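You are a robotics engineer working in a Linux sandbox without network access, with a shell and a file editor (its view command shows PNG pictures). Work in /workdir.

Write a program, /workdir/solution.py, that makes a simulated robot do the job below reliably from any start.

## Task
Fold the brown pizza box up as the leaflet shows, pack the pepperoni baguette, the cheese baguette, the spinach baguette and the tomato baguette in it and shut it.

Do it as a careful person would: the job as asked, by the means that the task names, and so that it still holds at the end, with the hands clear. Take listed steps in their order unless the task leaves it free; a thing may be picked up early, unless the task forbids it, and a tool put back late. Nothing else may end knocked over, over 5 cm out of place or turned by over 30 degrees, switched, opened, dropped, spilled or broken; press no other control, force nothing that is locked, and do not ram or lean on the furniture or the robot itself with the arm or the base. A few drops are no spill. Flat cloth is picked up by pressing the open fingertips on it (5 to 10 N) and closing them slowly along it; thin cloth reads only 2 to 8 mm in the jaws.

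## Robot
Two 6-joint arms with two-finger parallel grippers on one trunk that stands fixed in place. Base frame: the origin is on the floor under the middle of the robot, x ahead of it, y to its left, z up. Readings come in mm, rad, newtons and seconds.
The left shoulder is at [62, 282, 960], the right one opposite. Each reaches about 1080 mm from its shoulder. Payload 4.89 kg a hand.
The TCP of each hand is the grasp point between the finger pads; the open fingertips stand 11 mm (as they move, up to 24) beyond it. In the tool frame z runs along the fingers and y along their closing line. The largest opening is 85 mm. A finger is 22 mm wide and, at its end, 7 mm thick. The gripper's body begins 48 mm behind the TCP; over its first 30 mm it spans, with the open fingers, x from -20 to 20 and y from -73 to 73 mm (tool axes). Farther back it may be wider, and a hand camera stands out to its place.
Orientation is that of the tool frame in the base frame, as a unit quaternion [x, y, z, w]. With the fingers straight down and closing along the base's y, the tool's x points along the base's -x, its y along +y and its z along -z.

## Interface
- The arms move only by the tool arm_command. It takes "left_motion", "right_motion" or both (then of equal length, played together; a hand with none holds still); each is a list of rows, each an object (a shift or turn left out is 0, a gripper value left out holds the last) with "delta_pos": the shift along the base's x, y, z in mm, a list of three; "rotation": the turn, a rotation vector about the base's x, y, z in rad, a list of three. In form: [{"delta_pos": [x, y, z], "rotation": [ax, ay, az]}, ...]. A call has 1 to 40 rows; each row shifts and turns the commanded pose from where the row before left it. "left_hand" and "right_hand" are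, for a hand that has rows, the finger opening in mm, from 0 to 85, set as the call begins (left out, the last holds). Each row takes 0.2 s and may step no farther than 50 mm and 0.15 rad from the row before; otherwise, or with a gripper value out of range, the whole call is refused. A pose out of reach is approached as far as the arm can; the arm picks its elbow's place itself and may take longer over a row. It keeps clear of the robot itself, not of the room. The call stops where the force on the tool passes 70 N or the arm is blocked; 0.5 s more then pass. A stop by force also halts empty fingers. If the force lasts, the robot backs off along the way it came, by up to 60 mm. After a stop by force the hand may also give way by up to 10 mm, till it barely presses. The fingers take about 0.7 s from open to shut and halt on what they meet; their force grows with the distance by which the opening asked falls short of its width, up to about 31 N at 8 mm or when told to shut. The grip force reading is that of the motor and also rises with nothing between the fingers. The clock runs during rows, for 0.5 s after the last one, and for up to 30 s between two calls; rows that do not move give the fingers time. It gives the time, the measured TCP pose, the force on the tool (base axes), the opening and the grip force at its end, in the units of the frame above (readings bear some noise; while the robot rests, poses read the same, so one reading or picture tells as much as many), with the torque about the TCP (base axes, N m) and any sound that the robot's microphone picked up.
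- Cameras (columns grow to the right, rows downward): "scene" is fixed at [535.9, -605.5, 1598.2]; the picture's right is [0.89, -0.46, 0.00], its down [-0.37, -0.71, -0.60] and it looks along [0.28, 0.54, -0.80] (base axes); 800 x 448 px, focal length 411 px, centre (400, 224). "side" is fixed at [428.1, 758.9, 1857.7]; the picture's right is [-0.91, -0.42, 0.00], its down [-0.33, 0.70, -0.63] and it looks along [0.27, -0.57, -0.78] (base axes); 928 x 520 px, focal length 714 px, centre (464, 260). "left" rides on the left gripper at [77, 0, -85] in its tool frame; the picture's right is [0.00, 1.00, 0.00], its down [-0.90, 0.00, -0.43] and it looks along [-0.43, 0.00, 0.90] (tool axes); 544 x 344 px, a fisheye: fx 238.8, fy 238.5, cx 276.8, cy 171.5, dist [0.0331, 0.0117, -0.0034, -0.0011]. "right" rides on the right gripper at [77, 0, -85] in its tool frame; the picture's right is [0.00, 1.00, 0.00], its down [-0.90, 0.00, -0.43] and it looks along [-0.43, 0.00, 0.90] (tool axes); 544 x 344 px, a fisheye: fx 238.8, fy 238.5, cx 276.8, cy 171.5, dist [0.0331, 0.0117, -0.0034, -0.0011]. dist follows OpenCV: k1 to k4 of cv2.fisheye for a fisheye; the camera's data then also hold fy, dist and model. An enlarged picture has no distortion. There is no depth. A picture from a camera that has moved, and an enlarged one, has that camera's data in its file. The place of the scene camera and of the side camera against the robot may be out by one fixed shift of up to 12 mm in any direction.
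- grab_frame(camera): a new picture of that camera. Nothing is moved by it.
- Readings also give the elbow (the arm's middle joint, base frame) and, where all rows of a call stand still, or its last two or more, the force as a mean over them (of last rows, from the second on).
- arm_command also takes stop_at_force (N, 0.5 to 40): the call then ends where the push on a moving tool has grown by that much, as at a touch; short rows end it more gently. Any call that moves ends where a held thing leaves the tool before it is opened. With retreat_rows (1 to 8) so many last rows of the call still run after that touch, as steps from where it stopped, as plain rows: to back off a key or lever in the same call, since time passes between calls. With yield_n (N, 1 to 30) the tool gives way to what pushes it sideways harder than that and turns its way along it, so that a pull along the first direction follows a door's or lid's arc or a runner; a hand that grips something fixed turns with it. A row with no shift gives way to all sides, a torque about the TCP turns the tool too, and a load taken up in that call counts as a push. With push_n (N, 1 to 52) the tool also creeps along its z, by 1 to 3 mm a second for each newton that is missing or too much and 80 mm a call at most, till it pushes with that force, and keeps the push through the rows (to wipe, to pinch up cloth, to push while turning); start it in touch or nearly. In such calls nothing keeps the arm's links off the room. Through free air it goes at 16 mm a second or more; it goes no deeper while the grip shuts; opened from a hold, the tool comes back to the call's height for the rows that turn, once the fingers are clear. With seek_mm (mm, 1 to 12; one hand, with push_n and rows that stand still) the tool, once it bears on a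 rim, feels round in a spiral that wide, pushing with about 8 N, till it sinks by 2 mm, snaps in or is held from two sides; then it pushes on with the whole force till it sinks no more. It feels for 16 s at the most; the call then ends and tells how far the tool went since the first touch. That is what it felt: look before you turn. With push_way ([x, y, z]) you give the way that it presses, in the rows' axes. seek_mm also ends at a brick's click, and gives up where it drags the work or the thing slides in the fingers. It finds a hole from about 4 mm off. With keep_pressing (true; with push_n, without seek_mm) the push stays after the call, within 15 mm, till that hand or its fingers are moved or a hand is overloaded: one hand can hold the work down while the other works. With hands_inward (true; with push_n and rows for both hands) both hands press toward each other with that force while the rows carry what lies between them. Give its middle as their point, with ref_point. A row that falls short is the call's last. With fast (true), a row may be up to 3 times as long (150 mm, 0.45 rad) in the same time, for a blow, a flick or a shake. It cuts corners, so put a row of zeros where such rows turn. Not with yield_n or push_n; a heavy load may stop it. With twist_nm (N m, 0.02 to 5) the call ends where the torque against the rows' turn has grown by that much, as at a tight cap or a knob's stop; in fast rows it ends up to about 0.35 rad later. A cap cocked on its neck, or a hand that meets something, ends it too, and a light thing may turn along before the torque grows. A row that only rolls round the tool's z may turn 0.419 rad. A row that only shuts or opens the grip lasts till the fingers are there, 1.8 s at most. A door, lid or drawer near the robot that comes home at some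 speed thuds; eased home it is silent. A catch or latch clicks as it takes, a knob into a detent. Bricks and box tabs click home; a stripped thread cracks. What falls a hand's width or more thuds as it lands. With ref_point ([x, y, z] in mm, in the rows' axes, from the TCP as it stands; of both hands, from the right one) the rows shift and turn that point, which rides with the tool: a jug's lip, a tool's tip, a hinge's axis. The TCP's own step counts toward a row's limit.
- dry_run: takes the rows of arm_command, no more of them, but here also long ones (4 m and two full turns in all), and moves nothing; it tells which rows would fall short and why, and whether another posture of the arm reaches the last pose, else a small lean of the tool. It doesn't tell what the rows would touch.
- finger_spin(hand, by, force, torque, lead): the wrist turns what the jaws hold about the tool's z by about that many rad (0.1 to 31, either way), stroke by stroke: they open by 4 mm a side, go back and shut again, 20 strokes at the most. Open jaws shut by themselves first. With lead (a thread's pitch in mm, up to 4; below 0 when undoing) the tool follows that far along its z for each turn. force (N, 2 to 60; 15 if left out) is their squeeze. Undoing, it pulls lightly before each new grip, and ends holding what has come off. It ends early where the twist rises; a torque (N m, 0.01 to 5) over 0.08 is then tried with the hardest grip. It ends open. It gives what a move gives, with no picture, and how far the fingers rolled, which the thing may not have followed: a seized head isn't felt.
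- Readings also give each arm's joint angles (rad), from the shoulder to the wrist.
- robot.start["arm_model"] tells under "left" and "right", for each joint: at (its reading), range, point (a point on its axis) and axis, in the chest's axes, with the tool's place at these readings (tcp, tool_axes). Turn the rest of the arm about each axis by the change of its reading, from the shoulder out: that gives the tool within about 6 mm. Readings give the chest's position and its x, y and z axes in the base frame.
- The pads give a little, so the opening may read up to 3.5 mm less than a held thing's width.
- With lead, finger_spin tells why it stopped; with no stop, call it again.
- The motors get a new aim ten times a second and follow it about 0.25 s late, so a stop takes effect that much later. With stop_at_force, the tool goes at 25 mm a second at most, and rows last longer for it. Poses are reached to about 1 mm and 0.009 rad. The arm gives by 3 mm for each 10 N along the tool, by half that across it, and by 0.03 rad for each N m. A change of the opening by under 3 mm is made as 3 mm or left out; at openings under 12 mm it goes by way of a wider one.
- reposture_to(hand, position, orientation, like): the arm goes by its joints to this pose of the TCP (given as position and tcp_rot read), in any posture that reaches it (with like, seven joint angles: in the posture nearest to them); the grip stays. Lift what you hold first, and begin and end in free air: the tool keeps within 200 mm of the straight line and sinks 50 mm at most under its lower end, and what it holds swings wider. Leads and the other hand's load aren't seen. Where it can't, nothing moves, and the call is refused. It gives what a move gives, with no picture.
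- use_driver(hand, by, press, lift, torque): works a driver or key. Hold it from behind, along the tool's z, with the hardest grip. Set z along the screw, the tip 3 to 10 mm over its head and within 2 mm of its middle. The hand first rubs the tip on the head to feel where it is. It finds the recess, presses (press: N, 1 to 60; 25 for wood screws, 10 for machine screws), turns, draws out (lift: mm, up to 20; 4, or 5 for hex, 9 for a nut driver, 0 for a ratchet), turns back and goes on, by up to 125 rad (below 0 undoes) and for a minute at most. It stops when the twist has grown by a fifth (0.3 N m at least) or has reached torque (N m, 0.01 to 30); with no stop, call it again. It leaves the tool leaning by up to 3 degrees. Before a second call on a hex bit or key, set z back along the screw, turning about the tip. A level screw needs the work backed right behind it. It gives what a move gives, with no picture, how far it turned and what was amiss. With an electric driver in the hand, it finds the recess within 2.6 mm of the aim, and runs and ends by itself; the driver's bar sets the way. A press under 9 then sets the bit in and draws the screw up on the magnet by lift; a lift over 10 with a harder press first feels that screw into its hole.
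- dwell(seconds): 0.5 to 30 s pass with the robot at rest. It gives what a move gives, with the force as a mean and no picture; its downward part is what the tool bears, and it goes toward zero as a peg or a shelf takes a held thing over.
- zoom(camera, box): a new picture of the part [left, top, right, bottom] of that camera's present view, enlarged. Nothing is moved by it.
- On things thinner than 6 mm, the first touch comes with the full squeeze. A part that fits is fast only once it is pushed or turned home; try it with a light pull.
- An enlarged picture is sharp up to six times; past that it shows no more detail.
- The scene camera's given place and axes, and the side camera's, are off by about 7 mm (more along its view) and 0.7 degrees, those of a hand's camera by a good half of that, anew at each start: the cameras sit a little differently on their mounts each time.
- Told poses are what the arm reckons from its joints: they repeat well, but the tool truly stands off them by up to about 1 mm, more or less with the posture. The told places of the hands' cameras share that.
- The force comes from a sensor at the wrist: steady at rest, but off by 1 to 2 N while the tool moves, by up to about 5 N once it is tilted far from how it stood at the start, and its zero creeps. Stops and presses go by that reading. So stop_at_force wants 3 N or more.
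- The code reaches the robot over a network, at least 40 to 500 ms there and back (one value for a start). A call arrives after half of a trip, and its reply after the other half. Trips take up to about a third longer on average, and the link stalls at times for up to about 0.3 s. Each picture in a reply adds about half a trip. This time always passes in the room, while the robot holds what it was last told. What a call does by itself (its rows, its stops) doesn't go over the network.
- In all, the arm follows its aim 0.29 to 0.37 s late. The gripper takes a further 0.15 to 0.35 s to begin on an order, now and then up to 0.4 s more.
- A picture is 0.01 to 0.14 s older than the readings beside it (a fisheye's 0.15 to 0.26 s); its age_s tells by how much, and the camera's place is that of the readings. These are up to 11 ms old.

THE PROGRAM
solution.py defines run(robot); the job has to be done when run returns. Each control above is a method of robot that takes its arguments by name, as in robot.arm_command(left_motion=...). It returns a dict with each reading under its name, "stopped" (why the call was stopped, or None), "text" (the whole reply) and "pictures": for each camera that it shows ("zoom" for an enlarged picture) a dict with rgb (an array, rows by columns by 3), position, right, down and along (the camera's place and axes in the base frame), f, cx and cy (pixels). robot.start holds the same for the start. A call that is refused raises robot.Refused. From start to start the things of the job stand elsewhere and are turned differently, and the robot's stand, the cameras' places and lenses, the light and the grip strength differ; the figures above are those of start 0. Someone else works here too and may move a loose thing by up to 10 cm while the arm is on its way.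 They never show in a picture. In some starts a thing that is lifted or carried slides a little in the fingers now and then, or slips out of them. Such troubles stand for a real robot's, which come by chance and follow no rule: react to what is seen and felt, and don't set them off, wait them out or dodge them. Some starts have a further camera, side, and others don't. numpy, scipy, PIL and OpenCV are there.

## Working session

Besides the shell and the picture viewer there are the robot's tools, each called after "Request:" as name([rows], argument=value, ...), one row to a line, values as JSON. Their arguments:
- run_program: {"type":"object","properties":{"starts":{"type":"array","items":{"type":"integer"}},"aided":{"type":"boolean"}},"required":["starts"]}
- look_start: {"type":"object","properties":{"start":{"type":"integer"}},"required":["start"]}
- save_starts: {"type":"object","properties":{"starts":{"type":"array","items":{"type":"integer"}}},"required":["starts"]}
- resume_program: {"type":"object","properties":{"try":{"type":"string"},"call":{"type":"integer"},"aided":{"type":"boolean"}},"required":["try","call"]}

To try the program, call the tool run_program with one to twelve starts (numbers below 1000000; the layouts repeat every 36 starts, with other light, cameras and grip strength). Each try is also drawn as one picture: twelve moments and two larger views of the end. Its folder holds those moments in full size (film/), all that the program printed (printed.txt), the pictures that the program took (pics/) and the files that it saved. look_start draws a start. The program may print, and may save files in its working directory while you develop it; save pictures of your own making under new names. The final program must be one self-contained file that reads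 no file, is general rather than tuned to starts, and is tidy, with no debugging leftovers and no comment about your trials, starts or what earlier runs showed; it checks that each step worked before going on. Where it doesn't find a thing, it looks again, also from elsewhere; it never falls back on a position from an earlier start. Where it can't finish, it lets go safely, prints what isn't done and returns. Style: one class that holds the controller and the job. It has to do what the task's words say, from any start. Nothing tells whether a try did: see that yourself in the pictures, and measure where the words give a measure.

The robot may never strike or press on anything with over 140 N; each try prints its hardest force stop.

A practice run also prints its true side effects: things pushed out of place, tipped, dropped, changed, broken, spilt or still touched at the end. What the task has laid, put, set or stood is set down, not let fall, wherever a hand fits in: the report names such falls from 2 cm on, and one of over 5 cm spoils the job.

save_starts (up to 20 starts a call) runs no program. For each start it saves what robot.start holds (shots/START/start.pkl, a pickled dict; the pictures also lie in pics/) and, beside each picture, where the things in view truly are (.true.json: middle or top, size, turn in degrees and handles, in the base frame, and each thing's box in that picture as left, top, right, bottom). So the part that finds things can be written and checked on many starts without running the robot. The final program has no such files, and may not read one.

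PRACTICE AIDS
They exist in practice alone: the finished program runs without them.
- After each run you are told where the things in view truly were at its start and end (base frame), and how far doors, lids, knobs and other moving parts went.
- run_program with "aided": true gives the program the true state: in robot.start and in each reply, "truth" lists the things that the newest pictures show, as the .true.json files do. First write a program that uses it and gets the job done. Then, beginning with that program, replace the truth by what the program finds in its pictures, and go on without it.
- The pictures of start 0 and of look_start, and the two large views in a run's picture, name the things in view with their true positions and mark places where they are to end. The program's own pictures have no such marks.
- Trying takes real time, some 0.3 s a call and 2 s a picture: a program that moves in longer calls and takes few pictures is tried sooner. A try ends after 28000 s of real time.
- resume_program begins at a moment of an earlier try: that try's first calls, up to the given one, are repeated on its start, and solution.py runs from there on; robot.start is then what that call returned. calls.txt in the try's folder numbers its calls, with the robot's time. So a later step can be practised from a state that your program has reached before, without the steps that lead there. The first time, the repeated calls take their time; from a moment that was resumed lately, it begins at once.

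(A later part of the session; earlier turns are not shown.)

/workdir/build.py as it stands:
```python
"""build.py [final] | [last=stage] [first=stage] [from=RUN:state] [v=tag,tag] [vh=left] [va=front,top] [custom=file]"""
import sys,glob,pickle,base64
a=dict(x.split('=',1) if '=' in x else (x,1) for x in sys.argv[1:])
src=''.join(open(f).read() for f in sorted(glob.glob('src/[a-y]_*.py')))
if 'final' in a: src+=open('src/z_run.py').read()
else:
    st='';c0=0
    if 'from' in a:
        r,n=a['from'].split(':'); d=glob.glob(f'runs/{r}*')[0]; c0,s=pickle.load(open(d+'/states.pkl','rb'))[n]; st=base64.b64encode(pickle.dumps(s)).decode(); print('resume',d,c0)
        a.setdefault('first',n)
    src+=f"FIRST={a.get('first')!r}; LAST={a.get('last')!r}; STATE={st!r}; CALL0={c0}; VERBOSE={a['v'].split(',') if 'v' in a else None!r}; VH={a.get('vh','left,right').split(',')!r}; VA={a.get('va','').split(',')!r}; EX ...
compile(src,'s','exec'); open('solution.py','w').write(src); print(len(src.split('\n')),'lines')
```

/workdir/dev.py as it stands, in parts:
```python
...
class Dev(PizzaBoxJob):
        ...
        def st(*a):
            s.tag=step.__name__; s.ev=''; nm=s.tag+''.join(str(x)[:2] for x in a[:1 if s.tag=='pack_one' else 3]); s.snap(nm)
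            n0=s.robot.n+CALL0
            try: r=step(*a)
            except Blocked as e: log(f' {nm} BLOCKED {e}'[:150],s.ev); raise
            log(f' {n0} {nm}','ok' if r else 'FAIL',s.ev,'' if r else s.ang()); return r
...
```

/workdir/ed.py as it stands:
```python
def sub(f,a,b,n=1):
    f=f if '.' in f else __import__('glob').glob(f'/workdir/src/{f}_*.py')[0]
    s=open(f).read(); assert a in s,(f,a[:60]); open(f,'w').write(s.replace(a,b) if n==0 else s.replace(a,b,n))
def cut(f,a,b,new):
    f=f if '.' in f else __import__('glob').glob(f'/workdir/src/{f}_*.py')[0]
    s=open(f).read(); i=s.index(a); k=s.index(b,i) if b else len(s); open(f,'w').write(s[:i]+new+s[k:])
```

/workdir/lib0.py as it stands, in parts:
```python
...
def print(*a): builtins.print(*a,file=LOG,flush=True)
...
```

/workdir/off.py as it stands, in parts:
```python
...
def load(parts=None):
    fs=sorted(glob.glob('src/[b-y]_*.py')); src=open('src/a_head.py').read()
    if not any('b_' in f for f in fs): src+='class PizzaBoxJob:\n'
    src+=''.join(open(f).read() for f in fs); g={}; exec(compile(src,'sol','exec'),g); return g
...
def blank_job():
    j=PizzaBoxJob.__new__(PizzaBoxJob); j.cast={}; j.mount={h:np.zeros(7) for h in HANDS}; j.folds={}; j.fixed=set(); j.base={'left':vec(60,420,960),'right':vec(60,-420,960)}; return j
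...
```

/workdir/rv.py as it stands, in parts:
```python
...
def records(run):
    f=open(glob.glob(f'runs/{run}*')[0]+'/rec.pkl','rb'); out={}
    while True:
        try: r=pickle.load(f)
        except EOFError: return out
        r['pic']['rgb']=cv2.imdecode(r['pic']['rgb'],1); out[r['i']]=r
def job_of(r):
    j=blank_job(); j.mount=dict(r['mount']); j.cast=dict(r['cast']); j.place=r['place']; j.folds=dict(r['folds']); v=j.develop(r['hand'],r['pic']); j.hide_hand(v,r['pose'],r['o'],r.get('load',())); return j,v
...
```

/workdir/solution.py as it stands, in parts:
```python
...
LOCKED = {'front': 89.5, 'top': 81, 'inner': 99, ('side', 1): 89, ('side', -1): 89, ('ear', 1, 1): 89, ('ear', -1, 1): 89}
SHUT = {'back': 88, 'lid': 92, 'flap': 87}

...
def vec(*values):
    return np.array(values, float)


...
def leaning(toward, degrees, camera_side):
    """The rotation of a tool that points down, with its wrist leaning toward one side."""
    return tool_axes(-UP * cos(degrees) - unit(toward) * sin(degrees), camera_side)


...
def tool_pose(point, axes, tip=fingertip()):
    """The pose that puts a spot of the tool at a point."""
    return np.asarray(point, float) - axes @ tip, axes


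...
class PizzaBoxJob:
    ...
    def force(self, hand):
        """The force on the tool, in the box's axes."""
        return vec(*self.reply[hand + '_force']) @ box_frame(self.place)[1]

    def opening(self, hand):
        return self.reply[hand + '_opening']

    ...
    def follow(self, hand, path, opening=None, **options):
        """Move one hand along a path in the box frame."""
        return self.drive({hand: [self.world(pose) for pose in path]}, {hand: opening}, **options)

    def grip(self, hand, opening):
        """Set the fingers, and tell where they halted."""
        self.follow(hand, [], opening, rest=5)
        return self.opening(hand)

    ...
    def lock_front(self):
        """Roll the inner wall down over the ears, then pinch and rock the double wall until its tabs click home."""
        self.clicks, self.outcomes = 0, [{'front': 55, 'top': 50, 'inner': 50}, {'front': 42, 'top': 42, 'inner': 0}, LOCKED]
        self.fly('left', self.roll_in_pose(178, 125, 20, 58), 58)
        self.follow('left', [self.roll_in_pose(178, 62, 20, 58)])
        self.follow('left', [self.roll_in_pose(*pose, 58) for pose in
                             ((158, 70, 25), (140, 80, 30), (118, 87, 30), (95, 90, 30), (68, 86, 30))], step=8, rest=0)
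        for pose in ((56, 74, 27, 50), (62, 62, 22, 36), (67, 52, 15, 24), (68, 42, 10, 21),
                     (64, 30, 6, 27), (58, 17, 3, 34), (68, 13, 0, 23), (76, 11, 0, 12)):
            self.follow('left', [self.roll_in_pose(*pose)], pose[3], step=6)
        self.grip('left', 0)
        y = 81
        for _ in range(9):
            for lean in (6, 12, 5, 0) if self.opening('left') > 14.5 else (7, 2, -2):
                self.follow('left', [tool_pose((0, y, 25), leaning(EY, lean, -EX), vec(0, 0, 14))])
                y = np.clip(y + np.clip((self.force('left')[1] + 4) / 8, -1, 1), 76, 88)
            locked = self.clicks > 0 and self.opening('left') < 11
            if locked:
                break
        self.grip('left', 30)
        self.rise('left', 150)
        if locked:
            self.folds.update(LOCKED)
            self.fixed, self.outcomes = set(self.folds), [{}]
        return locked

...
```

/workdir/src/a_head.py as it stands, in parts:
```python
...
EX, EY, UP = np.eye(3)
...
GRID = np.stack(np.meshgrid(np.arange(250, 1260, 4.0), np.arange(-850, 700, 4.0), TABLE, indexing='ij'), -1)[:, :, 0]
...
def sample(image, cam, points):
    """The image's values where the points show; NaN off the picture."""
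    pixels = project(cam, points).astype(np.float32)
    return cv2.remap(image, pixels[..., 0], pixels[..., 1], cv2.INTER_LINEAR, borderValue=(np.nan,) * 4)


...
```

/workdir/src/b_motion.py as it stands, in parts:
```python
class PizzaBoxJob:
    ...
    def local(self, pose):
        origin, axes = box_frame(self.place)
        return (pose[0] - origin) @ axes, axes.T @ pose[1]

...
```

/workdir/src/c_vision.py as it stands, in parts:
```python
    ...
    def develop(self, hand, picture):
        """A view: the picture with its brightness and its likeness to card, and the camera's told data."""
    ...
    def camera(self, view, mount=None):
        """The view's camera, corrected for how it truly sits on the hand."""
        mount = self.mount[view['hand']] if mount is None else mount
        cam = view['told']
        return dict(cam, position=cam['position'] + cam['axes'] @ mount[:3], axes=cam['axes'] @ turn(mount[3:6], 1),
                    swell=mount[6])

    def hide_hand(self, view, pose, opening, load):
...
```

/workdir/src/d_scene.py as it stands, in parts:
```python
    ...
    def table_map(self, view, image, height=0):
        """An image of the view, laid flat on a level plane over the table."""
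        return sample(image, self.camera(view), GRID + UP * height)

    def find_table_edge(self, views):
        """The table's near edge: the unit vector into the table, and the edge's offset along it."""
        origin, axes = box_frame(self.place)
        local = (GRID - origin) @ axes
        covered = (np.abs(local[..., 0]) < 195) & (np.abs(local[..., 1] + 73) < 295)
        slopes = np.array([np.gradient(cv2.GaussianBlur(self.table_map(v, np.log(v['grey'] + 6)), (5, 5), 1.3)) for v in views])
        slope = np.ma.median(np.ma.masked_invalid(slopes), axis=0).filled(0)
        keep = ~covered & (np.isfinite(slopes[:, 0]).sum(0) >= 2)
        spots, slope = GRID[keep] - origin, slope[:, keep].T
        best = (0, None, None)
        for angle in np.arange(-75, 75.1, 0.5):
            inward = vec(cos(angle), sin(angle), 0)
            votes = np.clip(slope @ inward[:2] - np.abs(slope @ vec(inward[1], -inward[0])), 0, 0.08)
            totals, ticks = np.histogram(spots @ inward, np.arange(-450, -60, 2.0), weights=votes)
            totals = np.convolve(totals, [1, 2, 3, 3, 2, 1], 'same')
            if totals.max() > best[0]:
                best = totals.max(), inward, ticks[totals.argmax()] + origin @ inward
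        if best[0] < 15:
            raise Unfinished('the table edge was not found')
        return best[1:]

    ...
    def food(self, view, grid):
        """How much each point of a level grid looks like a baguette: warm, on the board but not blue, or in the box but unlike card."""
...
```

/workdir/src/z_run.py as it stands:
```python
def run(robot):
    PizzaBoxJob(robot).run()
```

```bash
cd /workdir && cat rv.py; cat runs/072_start9/log.txt | tail -12; cat t18.py; cat > t19.py <<'E'
from rv import *
run,i='072_start9',61
R=records(run); r=R[i]; j,v=job_of(r); st=pickle.load(open(glob.glob(f'runs/{run}*')[0]+'/states.pkl','rb'))['end'][1]; j.edge=st['edge']; j.board=st['board']
print(j.edge,j.board,j.cast)
print({k:t['centre'] for k,t in r['T'].items() if 'bag' in k or 'board' in k})
ticks=np.arange(-330,331,2.0); around=j.board.mean(0)+12*UP
grid = around + ticks[:, None, None] * EX + ticks[:, None] * EY
f=j.food(v,grid); m=(grid @ j.edge[0] > j.edge[1] - 40)
im=np.nan_to_num(sample(r['pic']['rgb'][:,:,::-1].astype(np.float32),j.camera(v),grid))
cv2.imwrite('v/a.png',np.hstack([im,np.dstack([f*255,f*255*m,f*255*m])]))
E
python t19.py
```

```text
"""rv.py run cols width v1 v2 ... : views with believed (red) and true (green) outlines"""
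from off import *
import cv2
def records(run):
    f=open(glob.glob(f'runs/{run}*')[0]+'/rec.pkl','rb'); out={}
    while True:
        try: r=pickle.load(f)
        except EOFError: return out
        r['pic']['rgb']=cv2.imdecode(r['pic']['rgb'],1); out[r['i']]=r
def job_of(r):
    j=blank_job(); j.mount=dict(r['mount']); j.cast=dict(r['cast']); j.place=r['place']; j.folds=dict(r['folds']); v=j.develop(r['hand'],r['pic']); j.hide_hand(v,r['pose'],r['o'],r.get('load',())); return j,v
def draw(im,j,v,place,folds,col):
    cam=j.camera(v); o,B=box_frame(place); _,p,_=j.silhouette(folds,(cam['position']-o)@B)
    for q in project(cam,o+p@B.T): cv2.circle(im,(int(q[0]),int(q[1])),1,col,-1)
if __name__=='__main__':
    R=records(sys.argv[1]); cols,w=int(sys.argv[2]),int(sys.argv[3]); tiles=[]
    for a in sys.argv[4:]:
        r=R[int(a.rstrip('c'))]; j,v=job_of(r); im=r['pic']['rgb'][:,:,::-1].copy()
        if a.endswith('c'): im=cv2.cvtColor((np.nan_to_num(np.clip(v['card'],0,1),nan=0.3)*255).astype(np.uint8),cv2.COLOR_GRAY2BGR)
        cv2.drawContours(im,cv2.findContours(v['hidden'].astype(np.uint8),1,2)[0],-1,(255,255,0),1)
        if r['place'] is not None: draw(im,j,v,r['place'],r['folds'],(0,0,255))
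        if r['tp'] is not None: draw(im,j,v,r['tp'],r['tf'],(0,255,0))
        cv2.putText(im,f"v{a} {r['tag']}",(4,18),0,0.6,(0,255,255),2); tiles.append(cv2.resize(im,(w,w*344//544),interpolation=cv2.INTER_AREA))
    while len(tiles)%cols: tiles.append(tiles[0]*0)
    cv2.imwrite('v/a.png',np.vstack([np.hstack(tiles[i:i+cols]) for i in range(0,len(tiles),cols)]))
130 fold_front done t=502 err [-0.6 -1.9 -0.5]
  plan [ 719.4 -227.9   26.5]->[ 719.4 -227.9   12.5] v=256 m=25 [] 1.2s
 187 raise_lid ok  edge[ 0.   1.6 -2. ] pre=3.6 v41:40/39,12/13 
170 fold_back done t=610 err [-0.3 -1.9 -0.4]
 218 fold_wing-1 ok  v44:40/39,13/13 v46:39/40,14/25,92/92 
  plan [ 718.5 -231.8   12.3]->[ 718.5 -231.8  -29.7] v=259 m=25 [] 1.7s
 263 fold_wing1 ok  v51:40/38,11/13 v53:39/40,15/23,92/92 
  plan [ 715.7 -234.4  -31.4]->[ 715.7 -234.4  -31.4] v=259 m=20 [] 1.6s
 298 fold_flap ok  v56:40/40,14/23 v58:34/39,21/14,54/55 
210 fold_lid done t=895 err [-0.4 -0.8 -0. ]
  plan [ 716.6 -234.   -31.2]->[ 641.6 -184.   -31.2] v=176 m=25 [25] 1.1s
end 350 s-=89 s+=89 e-+=90 e++=90 e--=85 e+-=85 front=90 top=80 inner=99 back=38 lid=14 flap=55 w-=92 w+=92 
from rv import *
for run in sys.argv[1:]:
    R=records(run); st=pickle.load(open(glob.glob(f'runs/{run}*')[0]+'/states.pkl','rb'))['end'][1]
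    for i,r in R.items():
        if r['tag']!='pack_one' or r['o']<80 or r['pose'][0][2]<800: continue
        j,v=job_of(r); j.edge=st['edge']; j.board=st['board']; t=time.time()
        B={k[:3]:t for k,t in r['T'].items() if k.endswith('baguette')}; o=[]
        for m,w,s in j.find_baguettes(v,j.board.mean(0)+12*UP,330):
            k=min(B,key=lambda k:np.linalg.norm(B[k]['centre'][:2]-m[:2])); e=m-B[k]['centre']
            o.append(f"{k}{'*' if B[k]['centre'][2]<755 else ''} {e@w:.0f},{e@np.cross(UP,w):.0f},{(np.degrees(np.arctan2(w[1],w[0]))-B[k]['yaw']+90)%180-90:.0f} r{s['tomato']*100:.0f} g{s['spinach']*25:.0f}")
        if o: print(run[-2:],i,int(r['pose'][0][2]-740),' | '.join(o))
(array([ 0.57, -0.82,  0.  ]), np.float64(339.31630068298705)) [[421.11  76.86 748.  ]
 [527.29 -59.66 748.  ]
 [774.86 132.89 748.  ]
 [668.68 269.42 748.  ]] {'left': array([ 0.06, -0.  , -0.06], dtype=float32), 'right': array([ 0.05,  0.02, -0.07], dtype=float32)}
{'pepperoni baguette': [699.0, 182.0, 757.0], 'cheese baguette': [634.0, 134.0, 757.0], 'spinach baguette': [570.0, 87.0, 757.0], 'tomato baguette': [505.0, 39.0, 757.0], 'baguette board': [602.0, 110.0, 744.0]}[ WARN:0@1.350] global loadsave.cpp:1063 imwrite_ Unsupported depth image for selected encoder is fallbacked to CV_8U.
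```

View /workdir/v/a.png

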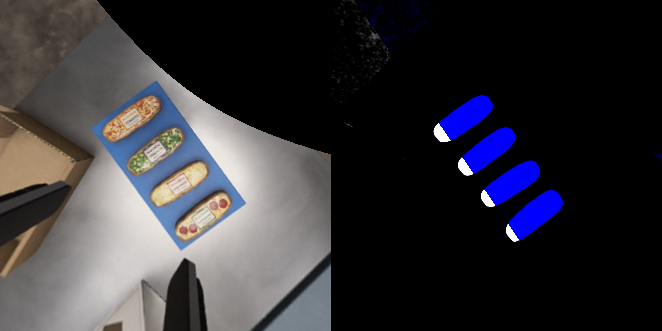

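```bash
cd /workdir && ls shots/9 shots/9/pics | head -20; python - <<'E'
import json,glob
T=json.load(open(glob.glob('shots/9/pics/*scene*.true.json')[0]))
print(type(T)); 
for t in (T if isinstance(T,list) else T.get('things',T)): print(str(t)[:200])
E
```

```text
shots/9:
pics
start.pkl

shots/9/pics:
000_left.json
000_left.png
000_left.true.json
000_right.json
000_right.png
000_right.true.json
000_scene.json
000_scene.png
000_scene.true.json
000_side.json
000_side.png
000_side.true.json
<class 'dict'>
{'name': 'brown pizza box', 'centre': [767.0, -220.0, 741.0], 'size': [238.0, 173.0, 3.0], 'yaw': -146.0, 'tilt': 0, 'foot_top_z': [740.0, 743.0], 'box': [366, 170, 515, 265]}
{'name': 'pepperoni baguette', 'centre': [699.0, 182.0, 757.0], 'size': [130.0, 46.0, 19.0], 'yaw': 128.0, 'tilt': 0, 'foot_top_z': [748.0, 767.0], 'box': [202, 257, 270, 319]}
{'name': 'brown pizza box inside', 'top': [768.0, -221.0, 743.0], 'size': [211.0, 136.0], 'yaw': -146.0}
{'name': 'cheese baguette', 'centre': [634.0, 134.0, 757.0], 'size': [130.0, 46.0, 19.0], 'yaw': 123.0, 'tilt': 0, 'foot_top_z': [748.0, 767.0], 'box': [236, 277, 307, 341]}
{'name': 'spinach baguette', 'centre': [570.0, 87.0, 757.0], 'size': [130.0, 46.0, 19.0], 'yaw': 127.0, 'tilt': 0, 'foot_top_z': [748.0, 767.0], 'box': [275, 297, 342, 368]}
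{'name': 'tomato baguette', 'centre': [505.0, 39.0, 757.0], 'size': [130.0, 46.0, 19.0], 'yaw': 125.0, 'tilt': 0, 'foot_top_z': [748.0, 767.0], 'box': [316, 320, 385, 395]}
{'name': 'brown pizza box right side', 'centre': [647.0, -302.0, 741.0], 'moves': 'turns', 'axis': [-0.56, 0.83, 0.0], 'pivot': [669.0, -287.0, 741.0], 'now': 0.0, 'shut_open': [90.0, 0.0], 'box': [47
{'name': 'brown pizza box right front ear', 'centre': [584.0, -209.0, 741.0], 'handles': [[575.0, -188.0, 741.0]], 'moves': 'turns', 'axis': [0.83, 0.56, 0.0], 'pivot': [600.0, -233.0, 741.0], 'now': 
{'name': 'brown pizza box right back ear', 'centre': [710.0, -395.0, 741.0], 'handles': [[727.0, -411.0, 741.0]], 'moves': 'turns', 'axis': [-0.83, -0.56, 0.0], 'pivot': [693.0, -371.0, 741.0], 'now':
{'name': 'baguette board', 'centre': [602.0, 110.0, 744.0], 'size': [170.0, 320.0, 8.0], 'yaw': 126.0, 'tilt': 0, 'foot_top_z': [740.0, 748.0], 'box': [182, 251, 405, 421]}
{'name': 'brown pizza box front wall', 'centre': [704.0, -126.0, 741.0], 'moves': 'turns', 'axis': [0.83, 0.56, 0.0], 'pivot': [719.0, -148.0, 741.0], 'now': -0.0, 'shut_open': [90.0, 0.0], 'box': [34
{'name': 'brown pizza box back wall', 'centre': [831.0, -314.0, 741.0], 'moves': 'turns', 'axis': [-0.83, -0.56, 0.0], 'pivot': [816.0, -292.0, 741.0], 'now': -0.0, 'shut_open': [90.0, 0.0], 'box': [4
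{'name': 'brown pizza box wall top', 'centre': [687.0, -102.0, 741.0], 'moves': 'turns', 'axis': [0.83, 0.56, 0.0], 'pivot': [689.0, -105.0, 741.0], 'now': -0.0, 'shut_open': [90.0, 0.0], 'box': [349,
{'name': 'brown pizza box inner wall', 'centre': [670.0, -77.0, 741.0], 'handles': [[660.0, -62.0, 741.0]], 'moves': 'turns', 'axis': [0.83, 0.56, 0.0], 'pivot': [685.0, -99.0, 741.0], 'now': -0.0, 's
{'name': 'brown pizza box right lid wing', 'centre': [782.0, -482.0, 741.0], 'handles': [[775.0, -501.0, 741.0]], 'moves': 'turns', 'axis': [-0.56, 0.83, 0.0], 'pivot': [797.0, -467.0, 741.0], 'now': 
{'name': 'brown pizza box lid', 'centre': [892.0, -403.0, 741.0], 'moves': 'turns', 'axis': [-0.83, -0.56, 0.0], 'pivot': [846.0, -335.0, 741.0], 'now': 0.0, 'shut_open': [90.0, 0.0], 'box': [431, 126
```

```bash
cd /workdir && python - <<'E'
import json,glob,numpy as np
for s in range(36):
    T={}
    for f in glob.glob(f'shots/{s}/pics/*.true.json'):
        d=json.load(open(f)); d=d if isinstance(d,list) else d.get('things',d)
        for t in d: T[t['name']]=t
    b=T['brown pizza box']; bo=T.get('baguette board'); y=(b['yaw'])%360-180
    oth=[k for k in T if 'pizza' not in k and 'baguette' not in k]
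    print(s,b['centre'][:2],y,bo and (bo['centre'][:2],bo['yaw']%180-90),[(k[:8],T[k].get('centre',T[k].get('top'))[:2],T[k].get('yaw')) for k in oth])
E
cat t3.py | head -30; cat t7.py | head -20
```

```text
0 [746.0, -124.0] 3.0 ([860.0, 281.0], 38.0) []
1 [699.0, -186.0] 20.0 None []
2 [769.0, -273.0] 36.0 ([743.0, 127.0], 26.0) []
3 [751.0, -99.0] -12.0 ([817.0, 289.0], -84.0) []
4 [774.0, -271.0] -15.0 ([880.0, 164.0], 18.0) []
5 [811.0, -95.0] 10.0 ([863.0, 234.0], -29.0) []
6 [792.0, -128.0] 7.0 ([830.0, 286.0], 43.0) []
7 [809.0, -248.0] 28.0 ([587.0, 114.0], 45.0) []
8 [742.0, -119.0] -3.0 ([831.0, 294.0], 38.0) []
9 [767.0, -220.0] 34.0 ([602.0, 110.0], 36.0) []
10 [786.0, -150.0] 8.0 ([840.0, 285.0], 39.0) []
11 [784.0, -180.0] -14.0 ([805.0, 158.0], 9.0) []
12 [770.0, -15.0] -9.0 ([743.0, 306.0], 18.0) []
13 [770.0, -134.0] -10.0 None []
14 [713.0, -110.0] -8.0 ([777.0, 210.0], -20.0) []
15 [730.0, -281.0] -28.0 ([762.0, 143.0], -53.0) []
16 [782.0, -188.0] 38.0 ([516.0, 113.0], 64.0) []
17 [718.0, -256.0] 16.0 ([715.0, 148.0], 73.0) []
18 [725.0, -110.0] -32.0 ([730.0, 321.0], 8.0) []
19 [723.0, -277.0] 6.0 ([781.0, 151.0], 71.0) []
20 [788.0, -227.0] -2.0 None []
21 [708.0, -230.0] -16.0 ([823.0, 162.0], -16.0) []
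22 [733.0, -357.0] -1.0 None []
23 [726.0, -190.0] -2.0 None []
24 [751.0, -117.0] 4.0 ([779.0, 267.0], -68.0) []
25 [781.0, -129.0] 0.0 ([912.0, 193.0], -7.0) []
26 [720.0, -238.0] 8.0 ([834.0, 245.0], 6.0) []
27 [818.0, -234.0] 13.0 ([643.0, 122.0], -90.0) []
28 [737.0, -159.0] -2.0 None []
29 [757.0, -249.0] 0.0 ([770.0, 221.0], -71.0) []
30 [774.0, -168.0] 14.0 ([776.0, 131.0], 13.0) []
31 [793.0, -255.0] -32.0 ([843.0, 149.0], -51.0) []
32 [794.0, -263.0] 0.0 ([861.0, 138.0], 67.0) []
33 [700.0, -184.0] 20.0 ([696.0, 204.0], -68.0) []
34 [806.0, -251.0] -1.0 None []
35 [766.0, -232.0] 12.0 ([848.0, 117.0], -11.0) []
import json,glob,numpy as np
names=set()
for i in range(36):
    T={}
    for f in glob.glob(f'shots/{i}/pics/*.true.json'):
        for t in json.load(open(f))['things']: T[t['name']]=t
    names|=set(T)
    b=T['brown pizza box']; l=T.get('leaflet')
    if l:
        d=np.array(l['centre'][:2])-b['centre'][:2]
        print(i,'box',b['centre'][:2],b['yaw']%360-180,'leaf',l['centre'],l['yaw']+90,'bearing %.0f'%np.degrees(np.arctan2(l['centre'][1],l['centre'][0])),'rel',d,l['size'] if i<2 else '')
print(l,[n for n in names if 'pizza box' not in n])
from off import *
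import json,itertools
j=blank_job(); j.base={'left':vec(60,420,960),'right':vec(60,-420,960)}
def stretch(p,R):
    c,zero,ac=j.wrist('left',p,R[:,2]); k=c+100*zero-j.base['left']; return 817-np.sqrt(k@k-(k@ac)**2)
for s in range(36):
    T={t['name']:t for t in json.load(open(f'shots/{s}/pics/000_scene.true.json'))['things']}
    for k in ('pepperoni','cheese','spinach','tomato'):
        t=T[k+' baguette']; c=vec(*t['centre'][:2],753); u=turn(UP,t['yaw'])@EX; r=unit((j.base['left']-c)*[1,1,0]); u*=np.sign(u@r); n=np.cross(UP,u); n*=np.sign(n@r)
        def m(off,al,ac,yw):
            uu=unit(u*cos(yw)+n*sin(yw)); nn=unit(n*cos(yw)-u*sin(yw))
            z=-(UP*cos(al)+uu*sin(al))*cos(ac)-nn*sin(ac); return stretch(*tool_pose(c+off*u,tool_axes(z,uu),fingertip(48)))
        if m(0,0,0,0)<15: print(s,k[:4],'d',int(np.linalg.norm((c-j.base['left'])[:2])),'ang',int(np.degrees(np.arccos(u@r))),[int(m(*a)) for a in ((0,0,0,0),(0,0,10,0),(20,20,10,0),(30,35,12,0),(30,35,12,15),(30,35,12,30),(35,45,15,30))])
```

```bash
cd /workdir && python - <<'E'
from ed import *
sub('d','''        covered = (np.abs(local[..., 0]) < 195) & (np.abs(local[..., 1] + 73) < 295)
''','''        covered = np.uint8((np.abs(local[..., 0]) < 195) & (np.abs(local[..., 1] + 73) < 295))
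        board = self.board.mean(0) + 1.2 * (self.board - self.board.mean(0))
        cv2.fillConvexPoly(covered, np.int32((board - GRID[0, 0])[:, 1::-1] / 4), 1)
''')
sub('d','keep = ~covered & (','keep = (covered == 0) & (')
sub('d','''            totals = np.convolve(totals, [1, 2, 3, 3, 2, 1], 'same')
''','''            totals = np.convolve(totals, [1, 2, 3, 3, 2, 1], 'same') * (ticks[1:] < (self.board.mean(0) - origin) @ inward - 50)
''')
E
cat > t20.py <<'E'
from rv import *
import inspect
tiles=[]
for run in sys.argv[1:]:
    R=records(run); S=pickle.load(open(glob.glob(f'runs/{run}*')[0]+'/states.pkl','rb')); st=S['calibrate_hands'][1]
    j=blank_job(); vs=[]
    rs=[r for r in R.values() if r['tag']=='survey'][:-4]
    for r in rs:
        v=j.develop(r['hand'],r['pic']); j.hide_hand(v,r['pose'],r['o'],()); vs.append(v)
    j.place=st['place']; j.board=st['board']; e=j.find_table_edge(vs)
    f=lambda e:(round(float(np.degrees(np.arctan2(e[0][1],e[0][0]))),1),int(e[1]))
    print(run,len(vs),f(st['edge']),f(e))
    im=np.nan_to_num(np.nanmedian([j.table_map(v,v['grey']) for v in vs],0)).astype(np.uint8); im=np.dstack([im]*3)
    im[np.abs(GRID@e[0]-e[1])<2.5]=(0,0,255); tiles.append(im)
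while len(tiles)%4: tiles.append(tiles[0]*0)
cv2.imwrite('v/a.png',np.vstack([np.hstack(tiles[i:i+4]) for i in range(0,len(tiles),4)]))
E
python t20.py 072_start9 072_start16 072_start2 072_start22 072_start27 072_start7 069_start0 069_start12 069_start18 2>&1 | grep -v Warn | grep -v nanmedian
```

```text
072_start9 4 (-55.5, 339) (45.0, 181)
072_start16 4 (45.0, 227) (45.0, 227)
072_start2 4 (45.5, 175) (45.5, 175)
072_start22 4 (-0.5, 534) (-0.5, 534)
072_start27 4 (45.0, 232) (45.0, 232)
072_start7 4 (43.5, 199) (43.5, 199)
069_start0 4 (0.0, 590) (0.0, 590)
069_start12 4 (0.0, 530) (0.0, 530)
069_start18 4 (-0.5, 530) (-0.5, 530)
```

View /workdir/v/a.png

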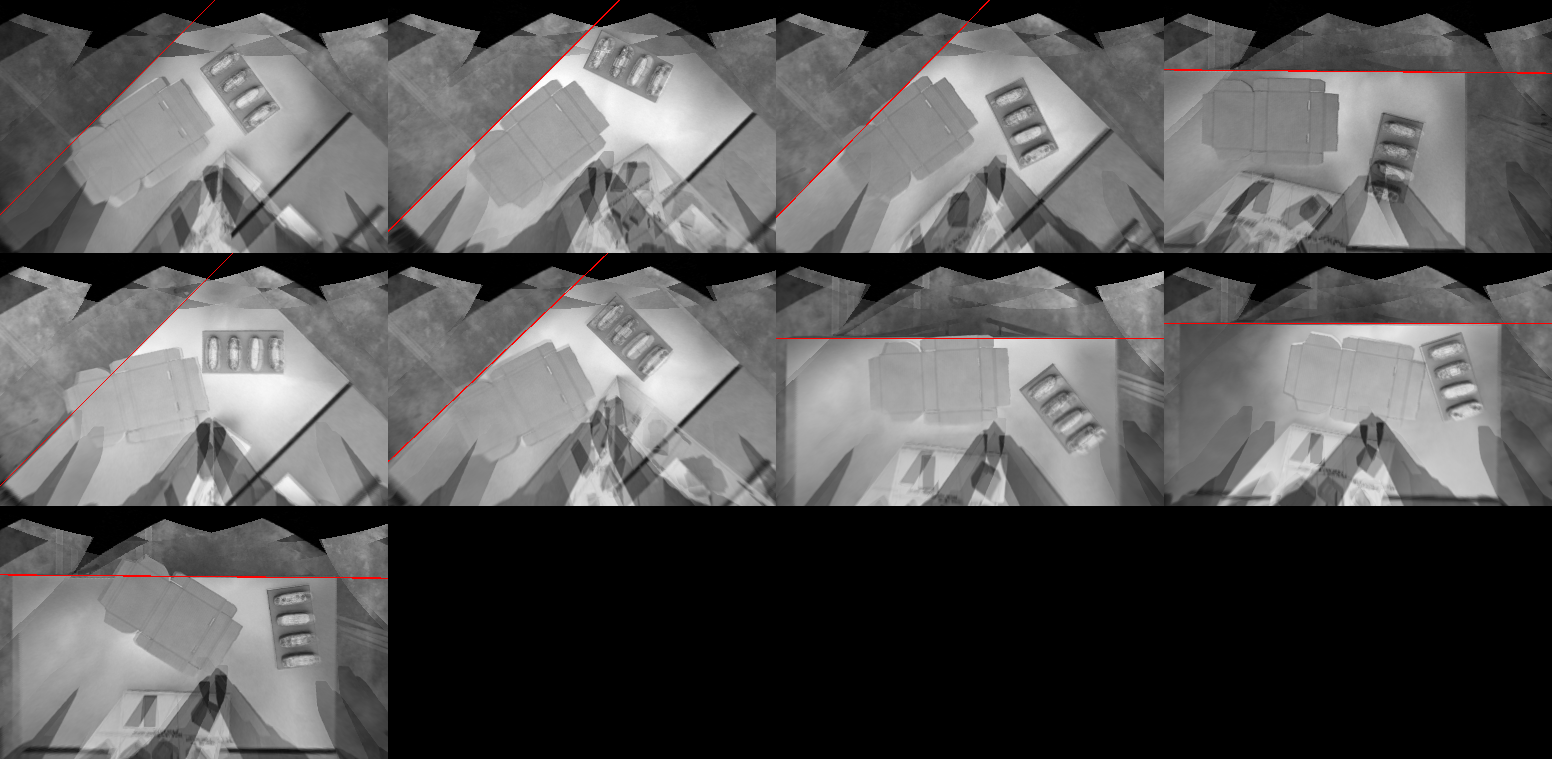

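```bash
cd /workdir && sed -i 's/np.arange(-450, -60, 2.0)/np.arange(-370, -60, 2.0)/' src/d_scene.py && cat c1.py && cut -c1-150 runs/074_start16/log.txt | tail -32; echo; cut -c1-150 runs/073_start16/log.txt | tail -42
```

```text
j.tag='x'; self=j
y=j.spot('left',vec(0,0,14))[1]; log(y,j.opening('left'),j.force('left'))
def lean(l,z=25):
    global y
    self.follow('left', [tool_pose((0, y, z), leaning(EY, l, -EX), vec(0, 0, 14))]); y = np.clip(y + np.clip((self.force('left')[1] + 4) / 8, -1, 1), 76, 88); log('       ',l,z,round(y,1))
self.clicks=0
for l in (7,2,-2,7,2,-2): lean(l)
for l,z in ((0,23),(0,21),(-4,21),(-7,22),(0,25)):
    if not self.clicks: lean(l,z)
82.70710706985751 9.2 [-1.3  2.6 -2.6]
  . 1 l [ 0.9 82.  13.7] F[ 6.  -7.6 -4.4] o11.2 front=90 top=76 inner=104 [79.6  5.9]
        7 25 82.3
  . 2 l [ 0.9 82.9 13.8] F[ 3.6 -1.9 -4.4] o9.2 front=90 top=77 inner=103 [80.3  5.7]
        2 25 82.5
  . 3 l [ 0.7 82.9 15.5] F[ 0.5  1.5 -1.8] o9.5 front=90 top=79 inner=102 [80.2  5.5]
        -2 25 83.2
  . 4 l [ 0.8 82.1 14.2] F[ 4.7 -9.9 -4. ] o11.6 front=90 top=75 inner=104 [79.2  6. ]
        7 25 82.5
  . 5 l [ 0.6 83.  14.2] F[ 4.4 -2.1 -3.7] o9.2 front=90 top=77 inner=104 [80.3  5.8]
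        2 25 82.7
  . 6 l [ 0.5 83.  14.9] F[ 1.3  1.9 -2.1] o9.5 front=90 top=78 inner=102 [80.3  5.6]
        -2 25 83.5
  . 7 l [ 0.6 83.  13.9] F[ 4.1 -1.3  0.3] o9.2 front=90 top=78 inner=103 [80.3  5.6]
        0 23 83.8
  . 8 l [ 0.6 83.  13.9] F[1.5 0.5 3.7] o9.2 front=90 top=78 inner=103 [80.3  5.6]
        0 21 84.4
    9 heard: click, click
  . 9 l [ 0.8 83.  14.2] F[1.1 2.8 2.4] o10.0 front=90 top=79 inner=101 [80.2  5.4]
        -4 21 85.2
end 146 s-=90 s+=90 e-+=90 e++=90 e--=80 e+-=78 front=90 top=79 inner=101 

  . 1 l [ -0.  204.8 114.6] F[-0.7 -0.9 -0.4] o58.5 front=45 top=42 inner=1 [126.   96.1]
  . 2 l [ -0.2 205.   52. ] F[ 0.4 -1.5 -0.3] o58.5 front=45 top=42 inner=1 [126.   96.1]
  . 3 l [-0.5 93.6 71.6] F[ 0.1  0.2 -0.2] o58.5 front=79 top=53 inner=3 [56.1 94. ]
  . 4 l [ 0.1 78.7 64. ] F[ 0.  -0.7  2.9] o50.3 front=83 top=63 inner=7 [43.  80.8]
  . 5 l [ 0.5 78.  59.2] F[-0.1  0.3  6.5] o35.2 front=82 top=72 inner=10 [39.5 70.8]
  . 6 l [ 0.2 77.6 54.2] F[ 0.9  0.3 10. ] o24.8 front=87 top=80 inner=11 [32.3 57.8]
  . 7 l [ 0.3 77.5 48. ] F[ 0.4  1.3 12.8] o21.6 front=89 top=97 inner=12 [33.1 38. ]
  . 8 l [ 0.3 75.8 31.9] F[ 0.1 -2.9  6.6] o26.9 front=89 top=97 inner=44 [48.3 15.2]
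  . 9 l [ 0.5 73.8 19.2] F[ 0.8 -3.1  5. ] o34.3 front=89 top=98 inner=49 [52.6 12.1]
  . 10 l [ 0.1 76.6 15.1] F[ 1.5 -7.6  1.8] o24.5 front=89 top=97 inner=63 [62.5  7. ]
  . 11 l [ 0.3 78.  14.6] F[-0. -7.  5.] o20.1 front=89 top=85 inner=80 [67.1  6.9]
  . 12 l [ 0.4 78.3 14.6] F[-0.2 -6.   5.3] o19.6 front=89 top=84 inner=82 [67.6  6.9]
  . 13 l [ 0.3 80.6 14.9] F[0.5 4.8 1.5] o14.5 front=89 top=72 inner=101 [74.1  6.8]
  . 14 l [ 0.2 80.  15.1] F[ 1.8 -3.8  1.3] o15.1 front=89 top=70 inner=102 [73.6  7.1]
  . 15 l [ 0.1 81.  15. ] F[-0.1  2.4  1.5] o13.3 front=90 top=71 inner=104 [75.4  6.7]
  . 16 l [ 0.1 83.2 15.5] F[0.1 1.  4. ] o9.2 front=90 top=70 inner=110 [80.3  6.5]
  . 17 l [ 0.1 81.6 15.5] F[ 3.9 -7.4  1.8] o12.1 front=90 top=69 inner=108 [77.8  6.7]
  . 18 l [ 0.1 82.9 15. ] F[ 1.1 -4.1  1.1] o9.5 front=90 top=74 inner=106 [80.3  6. ]
  . 19 l [ 0.1 82.8 15.1] F[-0.9  1.3  0.7] o9.2 front=90 top=76 inner=104 [80.3  5.8]
  . 20 l [ 0.  81.7 14.9] F[  3.3 -10.   -1.2] o12.1 front=90 top=74 inner=105 [79.1  6.1]
  . 21 l [ 0.  82.9 14.5] F[-0.8 -3.8  0.5] o9.5 front=90 top=80 inner=100 [80.3  5.4]
    22 heard: click, click
  . 22 l [ 0.3 83.  14.4] F[-1.1  2.   1. ] o9.2 front=90 top=80 inner=100 [80.3  5.3]
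  . 23 l [ 0.6 82.9 15.6] F[ 0.5 -0.4 -0.6] o29.9 front=90 top=80 inner=99 [79.1  5.4]
  . 24 l [  0.1  82.9 127.2] F[ 0.   0.5 -0.2] o29.9 front=90 top=80 inner=99 [79.1  5.4]
end 161 s-=90 s+=90 e-+=90 e++=90 e--=80 e+-=78 front=90 top=80 inner=99 
```

```bash
cd /workdir && python - <<'E'
from ed import *
cut('g','''        y = 81
''','''        self.grip('left', 30)
''','''        y, rocking = 81, ()
        for _ in range(14):
            gap = self.opening('left')
            rocking = ROCK_WIDE if gap > 14.5 else ROCK_DOWN if gap < 10.5 and rocking is ROCK_NARROW else ROCK_NARROW
            for lean, z in rocking:
                self.follow('left', [tool_pose((0, y, z), leaning(EY, lean, -EX), vec(0, 0, 14))])
                y = np.clip(y + np.clip((self.force('left')[1] + 4) / 8, -1, 1), 76, 88)
            if self.clicks > 1:
                break
        locked = self.clicks > 0 and self.opening('left') < 11
''')
sub('a','''SHUT = {''','''# Leans and heights of the hand that rocks the pinched front wall: to walk its tabs to their slots, and to sink them in.
ROCK_WIDE = ((6, 25), (12, 25), (5, 25), (0, 25))
ROCK_NARROW = ((7, 25), (2, 25), (-2, 25))
ROCK_DOWN = ((0, 21), (-4, 21), (-7, 22), (0, 25))
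SHUT = {''')
E
python build.py final && python -m pyflakes solution.py; awk '{ if (length($0)>150) print FILENAME": "FNR": "length($0) }' solution.py | head -30
```

```text
1387 lines
solution.py: 351: 159
python3.13: No module named pyflakes
```

Request:
run_program(starts=[9,16])

```text
start 9: the program ran to its end; ended at 1212 s after 429 calls; force stops 0; side effects: none; picture: runs/075_start9/film.png
truly, at the start (base frame, mm): brown pizza box middle [767.0, -220.0, 741.0], turned -146.0 degrees; pepperoni baguette middle [699.0, 182.0, 757.0], turned 128.0 degrees; brown pizza box inside top [768.0, -221.0, 743.0], turned -146.0 degrees; cheese baguette middle [634.0, 134.0, 757.0], turned 123.0 degrees; spinach baguette middle [570.0, 87.0, 757.0], turned 127.0 degrees; tomato baguette middle [505.0, 39.0, 757.0], turned 125.0 degrees; brown pizza box right side middle [647.0, -302.0, 741.0], turned to 0.0 degrees (shut 90.0, open 0.0); brown pizza box right front ear middle [584.0, -209.0, 741.0], turned to -0.0 degrees (shut 90.0, open 0.0); brown pizza box right back ear middle [710.0, -395.0, 741.0], turned to 0.0 degrees (shut 90.0, open 0.0); baguette board middle [602.0, 110.0, 744.0], turned 126.0 degrees; brown pizza box front wall middle [704.0, -126.0, 741.0], turned to -0.0 degrees (shut 90.0, open 0.0); brown pizza box back wall middle [831.0, -314.0, 741.0], turned to -0.0 degrees (shut 90.0, open 0.0); brown pizza box wall top middle [687.0, -102.0, 741.0], turned to -0.0 degrees (shut 90.0, open 0.0); brown pizza box inner wall middle [670.0, -77.0, 741.0], turned to -0.0 degrees (shut 90.0, open 0.0); brown pizza box right lid wing middle [782.0, -482.0, 741.0], turned to 0.0 degrees (shut 90.0, open 0.0); brown pizza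 box lid middle [892.0, -403.0, 741.0], turned to 0.0 degrees (shut 90.0, open 0.0)
truly, at the end (base frame, mm): brown pizza box middle [641.0, -187.0, 741.0], turned 150.0 degrees; pepperoni baguette middle [566.0, -148.0, 752.0], turned 58.0 degrees; brown pizza box inside top [640.0, -189.0, 743.0], turned 150.0 degrees; cheese baguette middle [714.0, -232.0, 752.0], turned 60.0 degrees; spinach baguette middle [606.0, -171.0, 752.0], turned 59.0 degrees; tomato baguette middle [660.0, -201.0, 752.0], turned 59.0 degrees; brown pizza box back wall middle [597.0, -263.0, 768.0], turned to 88.4 degrees (shut 90.0, open 0.0)
truly, parts that move: brown pizza box right side turns from 90 (shut) to 0 (open) degrees: 0 at the start, 0 to 146.6 on the way, 88.7 at the end; brown pizza box right front ear turns from 90 (shut) to 0 (open) degrees: -0 at the start, -27.9 to 134.8 on the way, 89.6 at the end; brown pizza box right back ear turns from 90 (shut) to 0 (open) degrees: 0 at the start, -27.9 to 134.4 on the way, 89.5 at the end; brown pizza box front wall turns from 90 (shut) to 0 (open) degrees: -0 at the start, -0 to 93.7 on the way, 89.6 at the end; brown pizza box back wall turns from 90 (shut) to 0 (open) degrees: -0 at the start, -0.1 to 90.5 on the way, 88.4 at the end; brown pizza box wall top turns from 90 (shut) to 0 (open) degrees: -0 at the start, -0 to 98.9 on the way, 79.8 at the end; brown pizza box inner wall turns from 90 (shut) to 0 (open) degrees: -0 at the start, -1 to 109.4 on the way, 99.3 at the end; brown pizza box right lid wing turns from 90 (shut) to 0 (open) degrees: 0 at the start, 0 to 153.1 on the way, 91.1 at the end
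The box is folded, packed and shut.

start 16: the program ran to its end; ended at 991 s after 439 calls; force stops 1, the hardest at 70 N; side effects: none; picture: runs/075_start16/film.png
truly, at the start (base frame, mm): brown pizza box middle [782.0, -188.0, 741.0], turned -142.0 degrees; pepperoni baguette middle [568.0, 221.0, 757.0], turned 156.0 degrees; brown pizza box inside top [783.0, -189.0, 743.0], turned -142.0 degrees; cheese baguette middle [533.0, 149.0, 757.0], turned 151.0 degrees; spinach baguette middle [498.0, 77.0, 757.0], turned 155.0 degrees; tomato baguette middle [464.0, 5.0, 757.0], turned 153.0 degrees; brown pizza box right side middle [667.0, -277.0, 741.0], turned to 0.0 degrees (shut 90.0, open 0.0); baguette board middle [516.0, 113.0, 744.0], turned 154.0 degrees; brown pizza box right back ear middle [736.0, -366.0, 741.0], turned to 0.0 degrees (shut 90.0, open 0.0); brown pizza box right front ear middle [598.0, -188.0, 741.0], turned to -0.0 degrees (shut 90.0, open 0.0); brown pizza box back wall middle [852.0, -277.0, 741.0], turned to -0.0 degrees (shut 90.0, open 0.0); brown pizza box right lid wing middle [813.0, -448.0, 741.0], turned to 0.0 degrees (shut 90.0, open 0.0); brown pizza box front wall middle [713.0, -98.0, 741.0], turned to -0.0 degrees (shut 90.0, open 0.0); brown pizza box wall top middle [694.0, -75.0, 741.0], turned to -0.0 degrees (shut 90.0, open 0.0); brown pizza box inner wall middle [676.0, -52.0, 741.0], turned to -0.0 degrees (shut 90.0, open 0.0); brown pizza box lid middle [918.0, -363.0, 741.0], turned to 0.0 degrees (shut 90.0, open 0.0)
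truly, at the end (base frame, mm): brown pizza box middle [680.0, -147.0, 741.0], turned 155.0 degrees; pepperoni baguette middle [602.0, -112.0, 752.0], turned 63.0 degrees; brown pizza box inside top [680.0, -148.0, 743.0], turned 155.0 degrees; cheese baguette middle [755.0, -187.0, 752.0], turned 65.0 degrees; spinach baguette middle [643.0, -133.0, 752.0], turned 65.0 degrees; tomato baguette middle [699.0, -160.0, 752.0], turned 65.0 degrees; baguette board middle [516.0, 113.0, 744.0], turned 154.0 degrees
truly, parts that move: brown pizza box right side turns from 90 (shut) to 0 (open) degrees: 0 at the start, 0 to 146.2 on the way, 89.4 at the end; brown pizza box right back ear turns from 90 (shut) to 0 (open) degrees: 0 at the start, -27.8 to 136.8 on the way, 89.7 at the end; brown pizza box right front ear turns from 90 (shut) to 0 (open) degrees: -0 at the start, -27.8 to 134.9 on the way, 89.6 at the end; brown pizza box back wall turns from 90 (shut) to 0 (open) degrees: -0 at the start, -0.1 to 90.5 on the way, 87.7 at the end; brown pizza box right lid wing turns from 90 (shut) to 0 (open) degrees: 0 at the start, 0 to 151.4 on the way, 89.7 at the end; brown pizza box front wall turns from 90 (shut) to 0 (open) degrees: -0 at the start, -0 to 90.5 on the way, 89.6 at the end; brown pizza box wall top turns from 90 (shut) to 0 (open) degrees: -0 at the start, -0 to 98.6 on the way, 78.7 at the end; brown pizza box inner wall turns from 90 (shut) to 0 (open) degrees: -0 at the start, -1.1 to 110.2 on the way, 100.4 at the end
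The box is folded, packed and shut.
```

View /workdir/runs/075_start16/film.png

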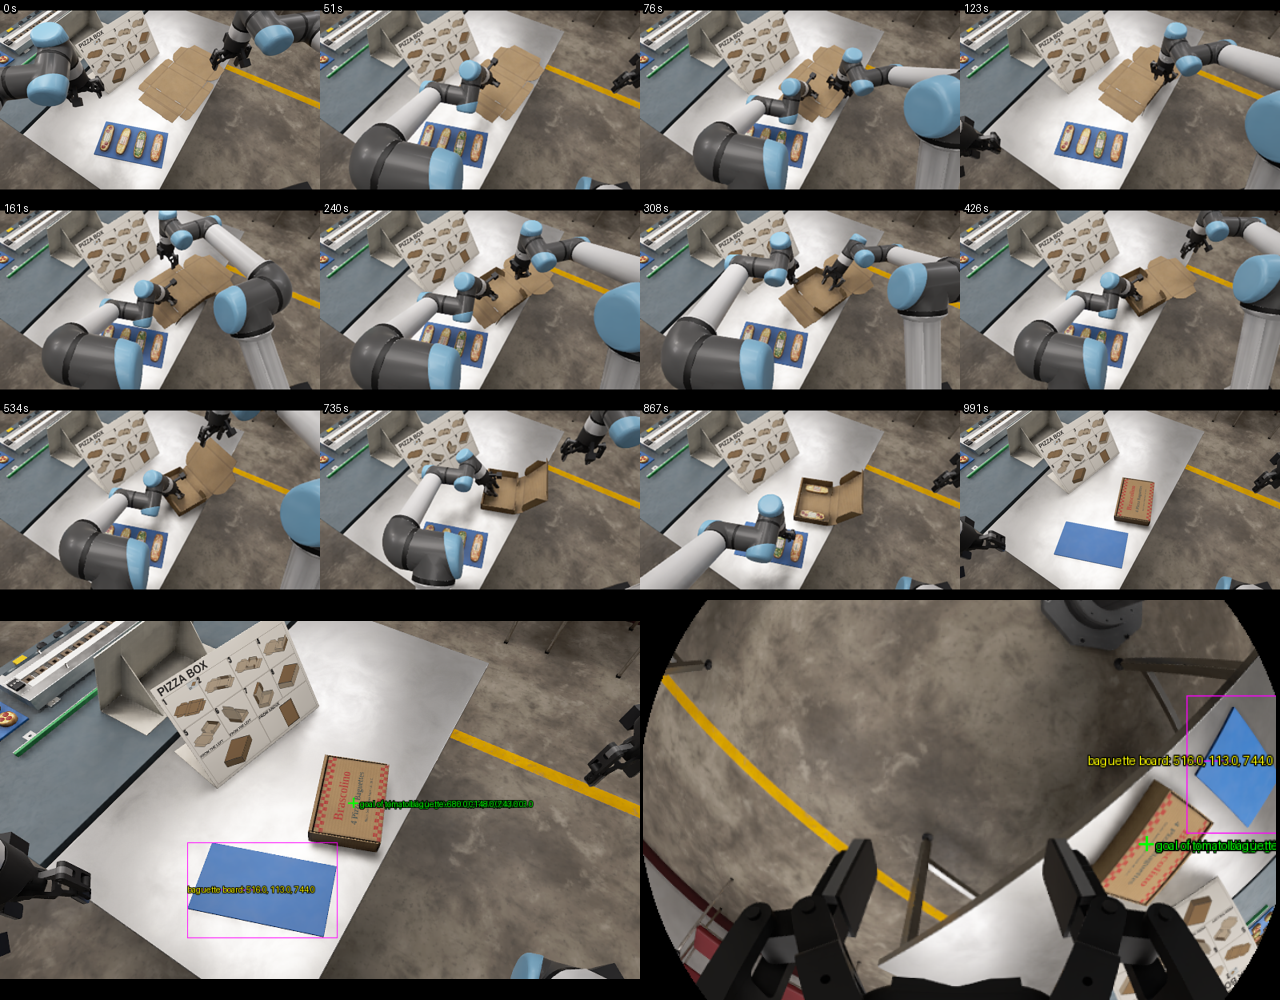

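```bash
cd /workdir; ls runs/075_start16; grep -n -i "force\b.*stop\|stopped\|70 N" runs/075_start16/calls.txt | head -20; sed -n 1,5p runs/075_start16/calls.txt | cut -c1-200
```

```text
calls.txt
film
film.png
pics
printed.txt
solution.py
1 2.0 s arm_command
2 2.1 s grab_frame
3 2.2 s grab_frame
4 4.3 s arm_command
5 4.4 s grab_frame
```

```bash
cd /workdir && cp solution.py baseline1.py && python - <<'E'
def seq(r):
    L=[l.split() for l in open(f'runs/{r}/calls.txt')]; o='';t0=0
    for l in L:
        t=float(l[1]); n=int(l[0])
        o+= ('G' if l[3]=='grab_frame' else f'D{t-t0:.0f} ' if l[3]=='dwell' else f'{t-t0:.0f} ' if t-t0>3.5 else '.')+(f'<{n}>' if n%25==0 else ''); t0=t
    return o
print(seq('075_start16'))
E
python build.py
```

```text
.GG.GG6 GG.GG.4 G4 G4 G7 5 G4 G4 <25>G.G...8 G.......4 .D8 ...G..8 <50>8 7 G.....4 G4 8 G...6 G.....4 .<75>D8 ...G.G.7 D7 ..G.G.7 D6 ..G..7 9 <100>G...5 G.7 D7 ..G.G.7 D6 ..G5 G...<125>.4 ..6 .D6 ..G..4 ............<150>.............5 .G......G5 G<175>...4 G....5 .....6 4 ....G...<200>4 G.G.G....8 D6 .....G.G..4 .G<225>...4 G.G...4 D4 ...6 ......D8 ..<250>..G.G....5 G......G6 G....G<275>.G...4 D4 ...5 ......D8 ...4 G.G<300>....G...4 G.G...4 D6 .....G.G<325>....5 G......G4 G8 G....5 G4 .<350>.7 4 ...GG5 G8 G....5 G4 ..7 4 ..<375>.GG5 G.G....4 G4 ...4 ...GG5 G<400>.G....4 G4 ...GG..G.G.4 ...5 <425>......D6 .....G7 
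1500 lines
```

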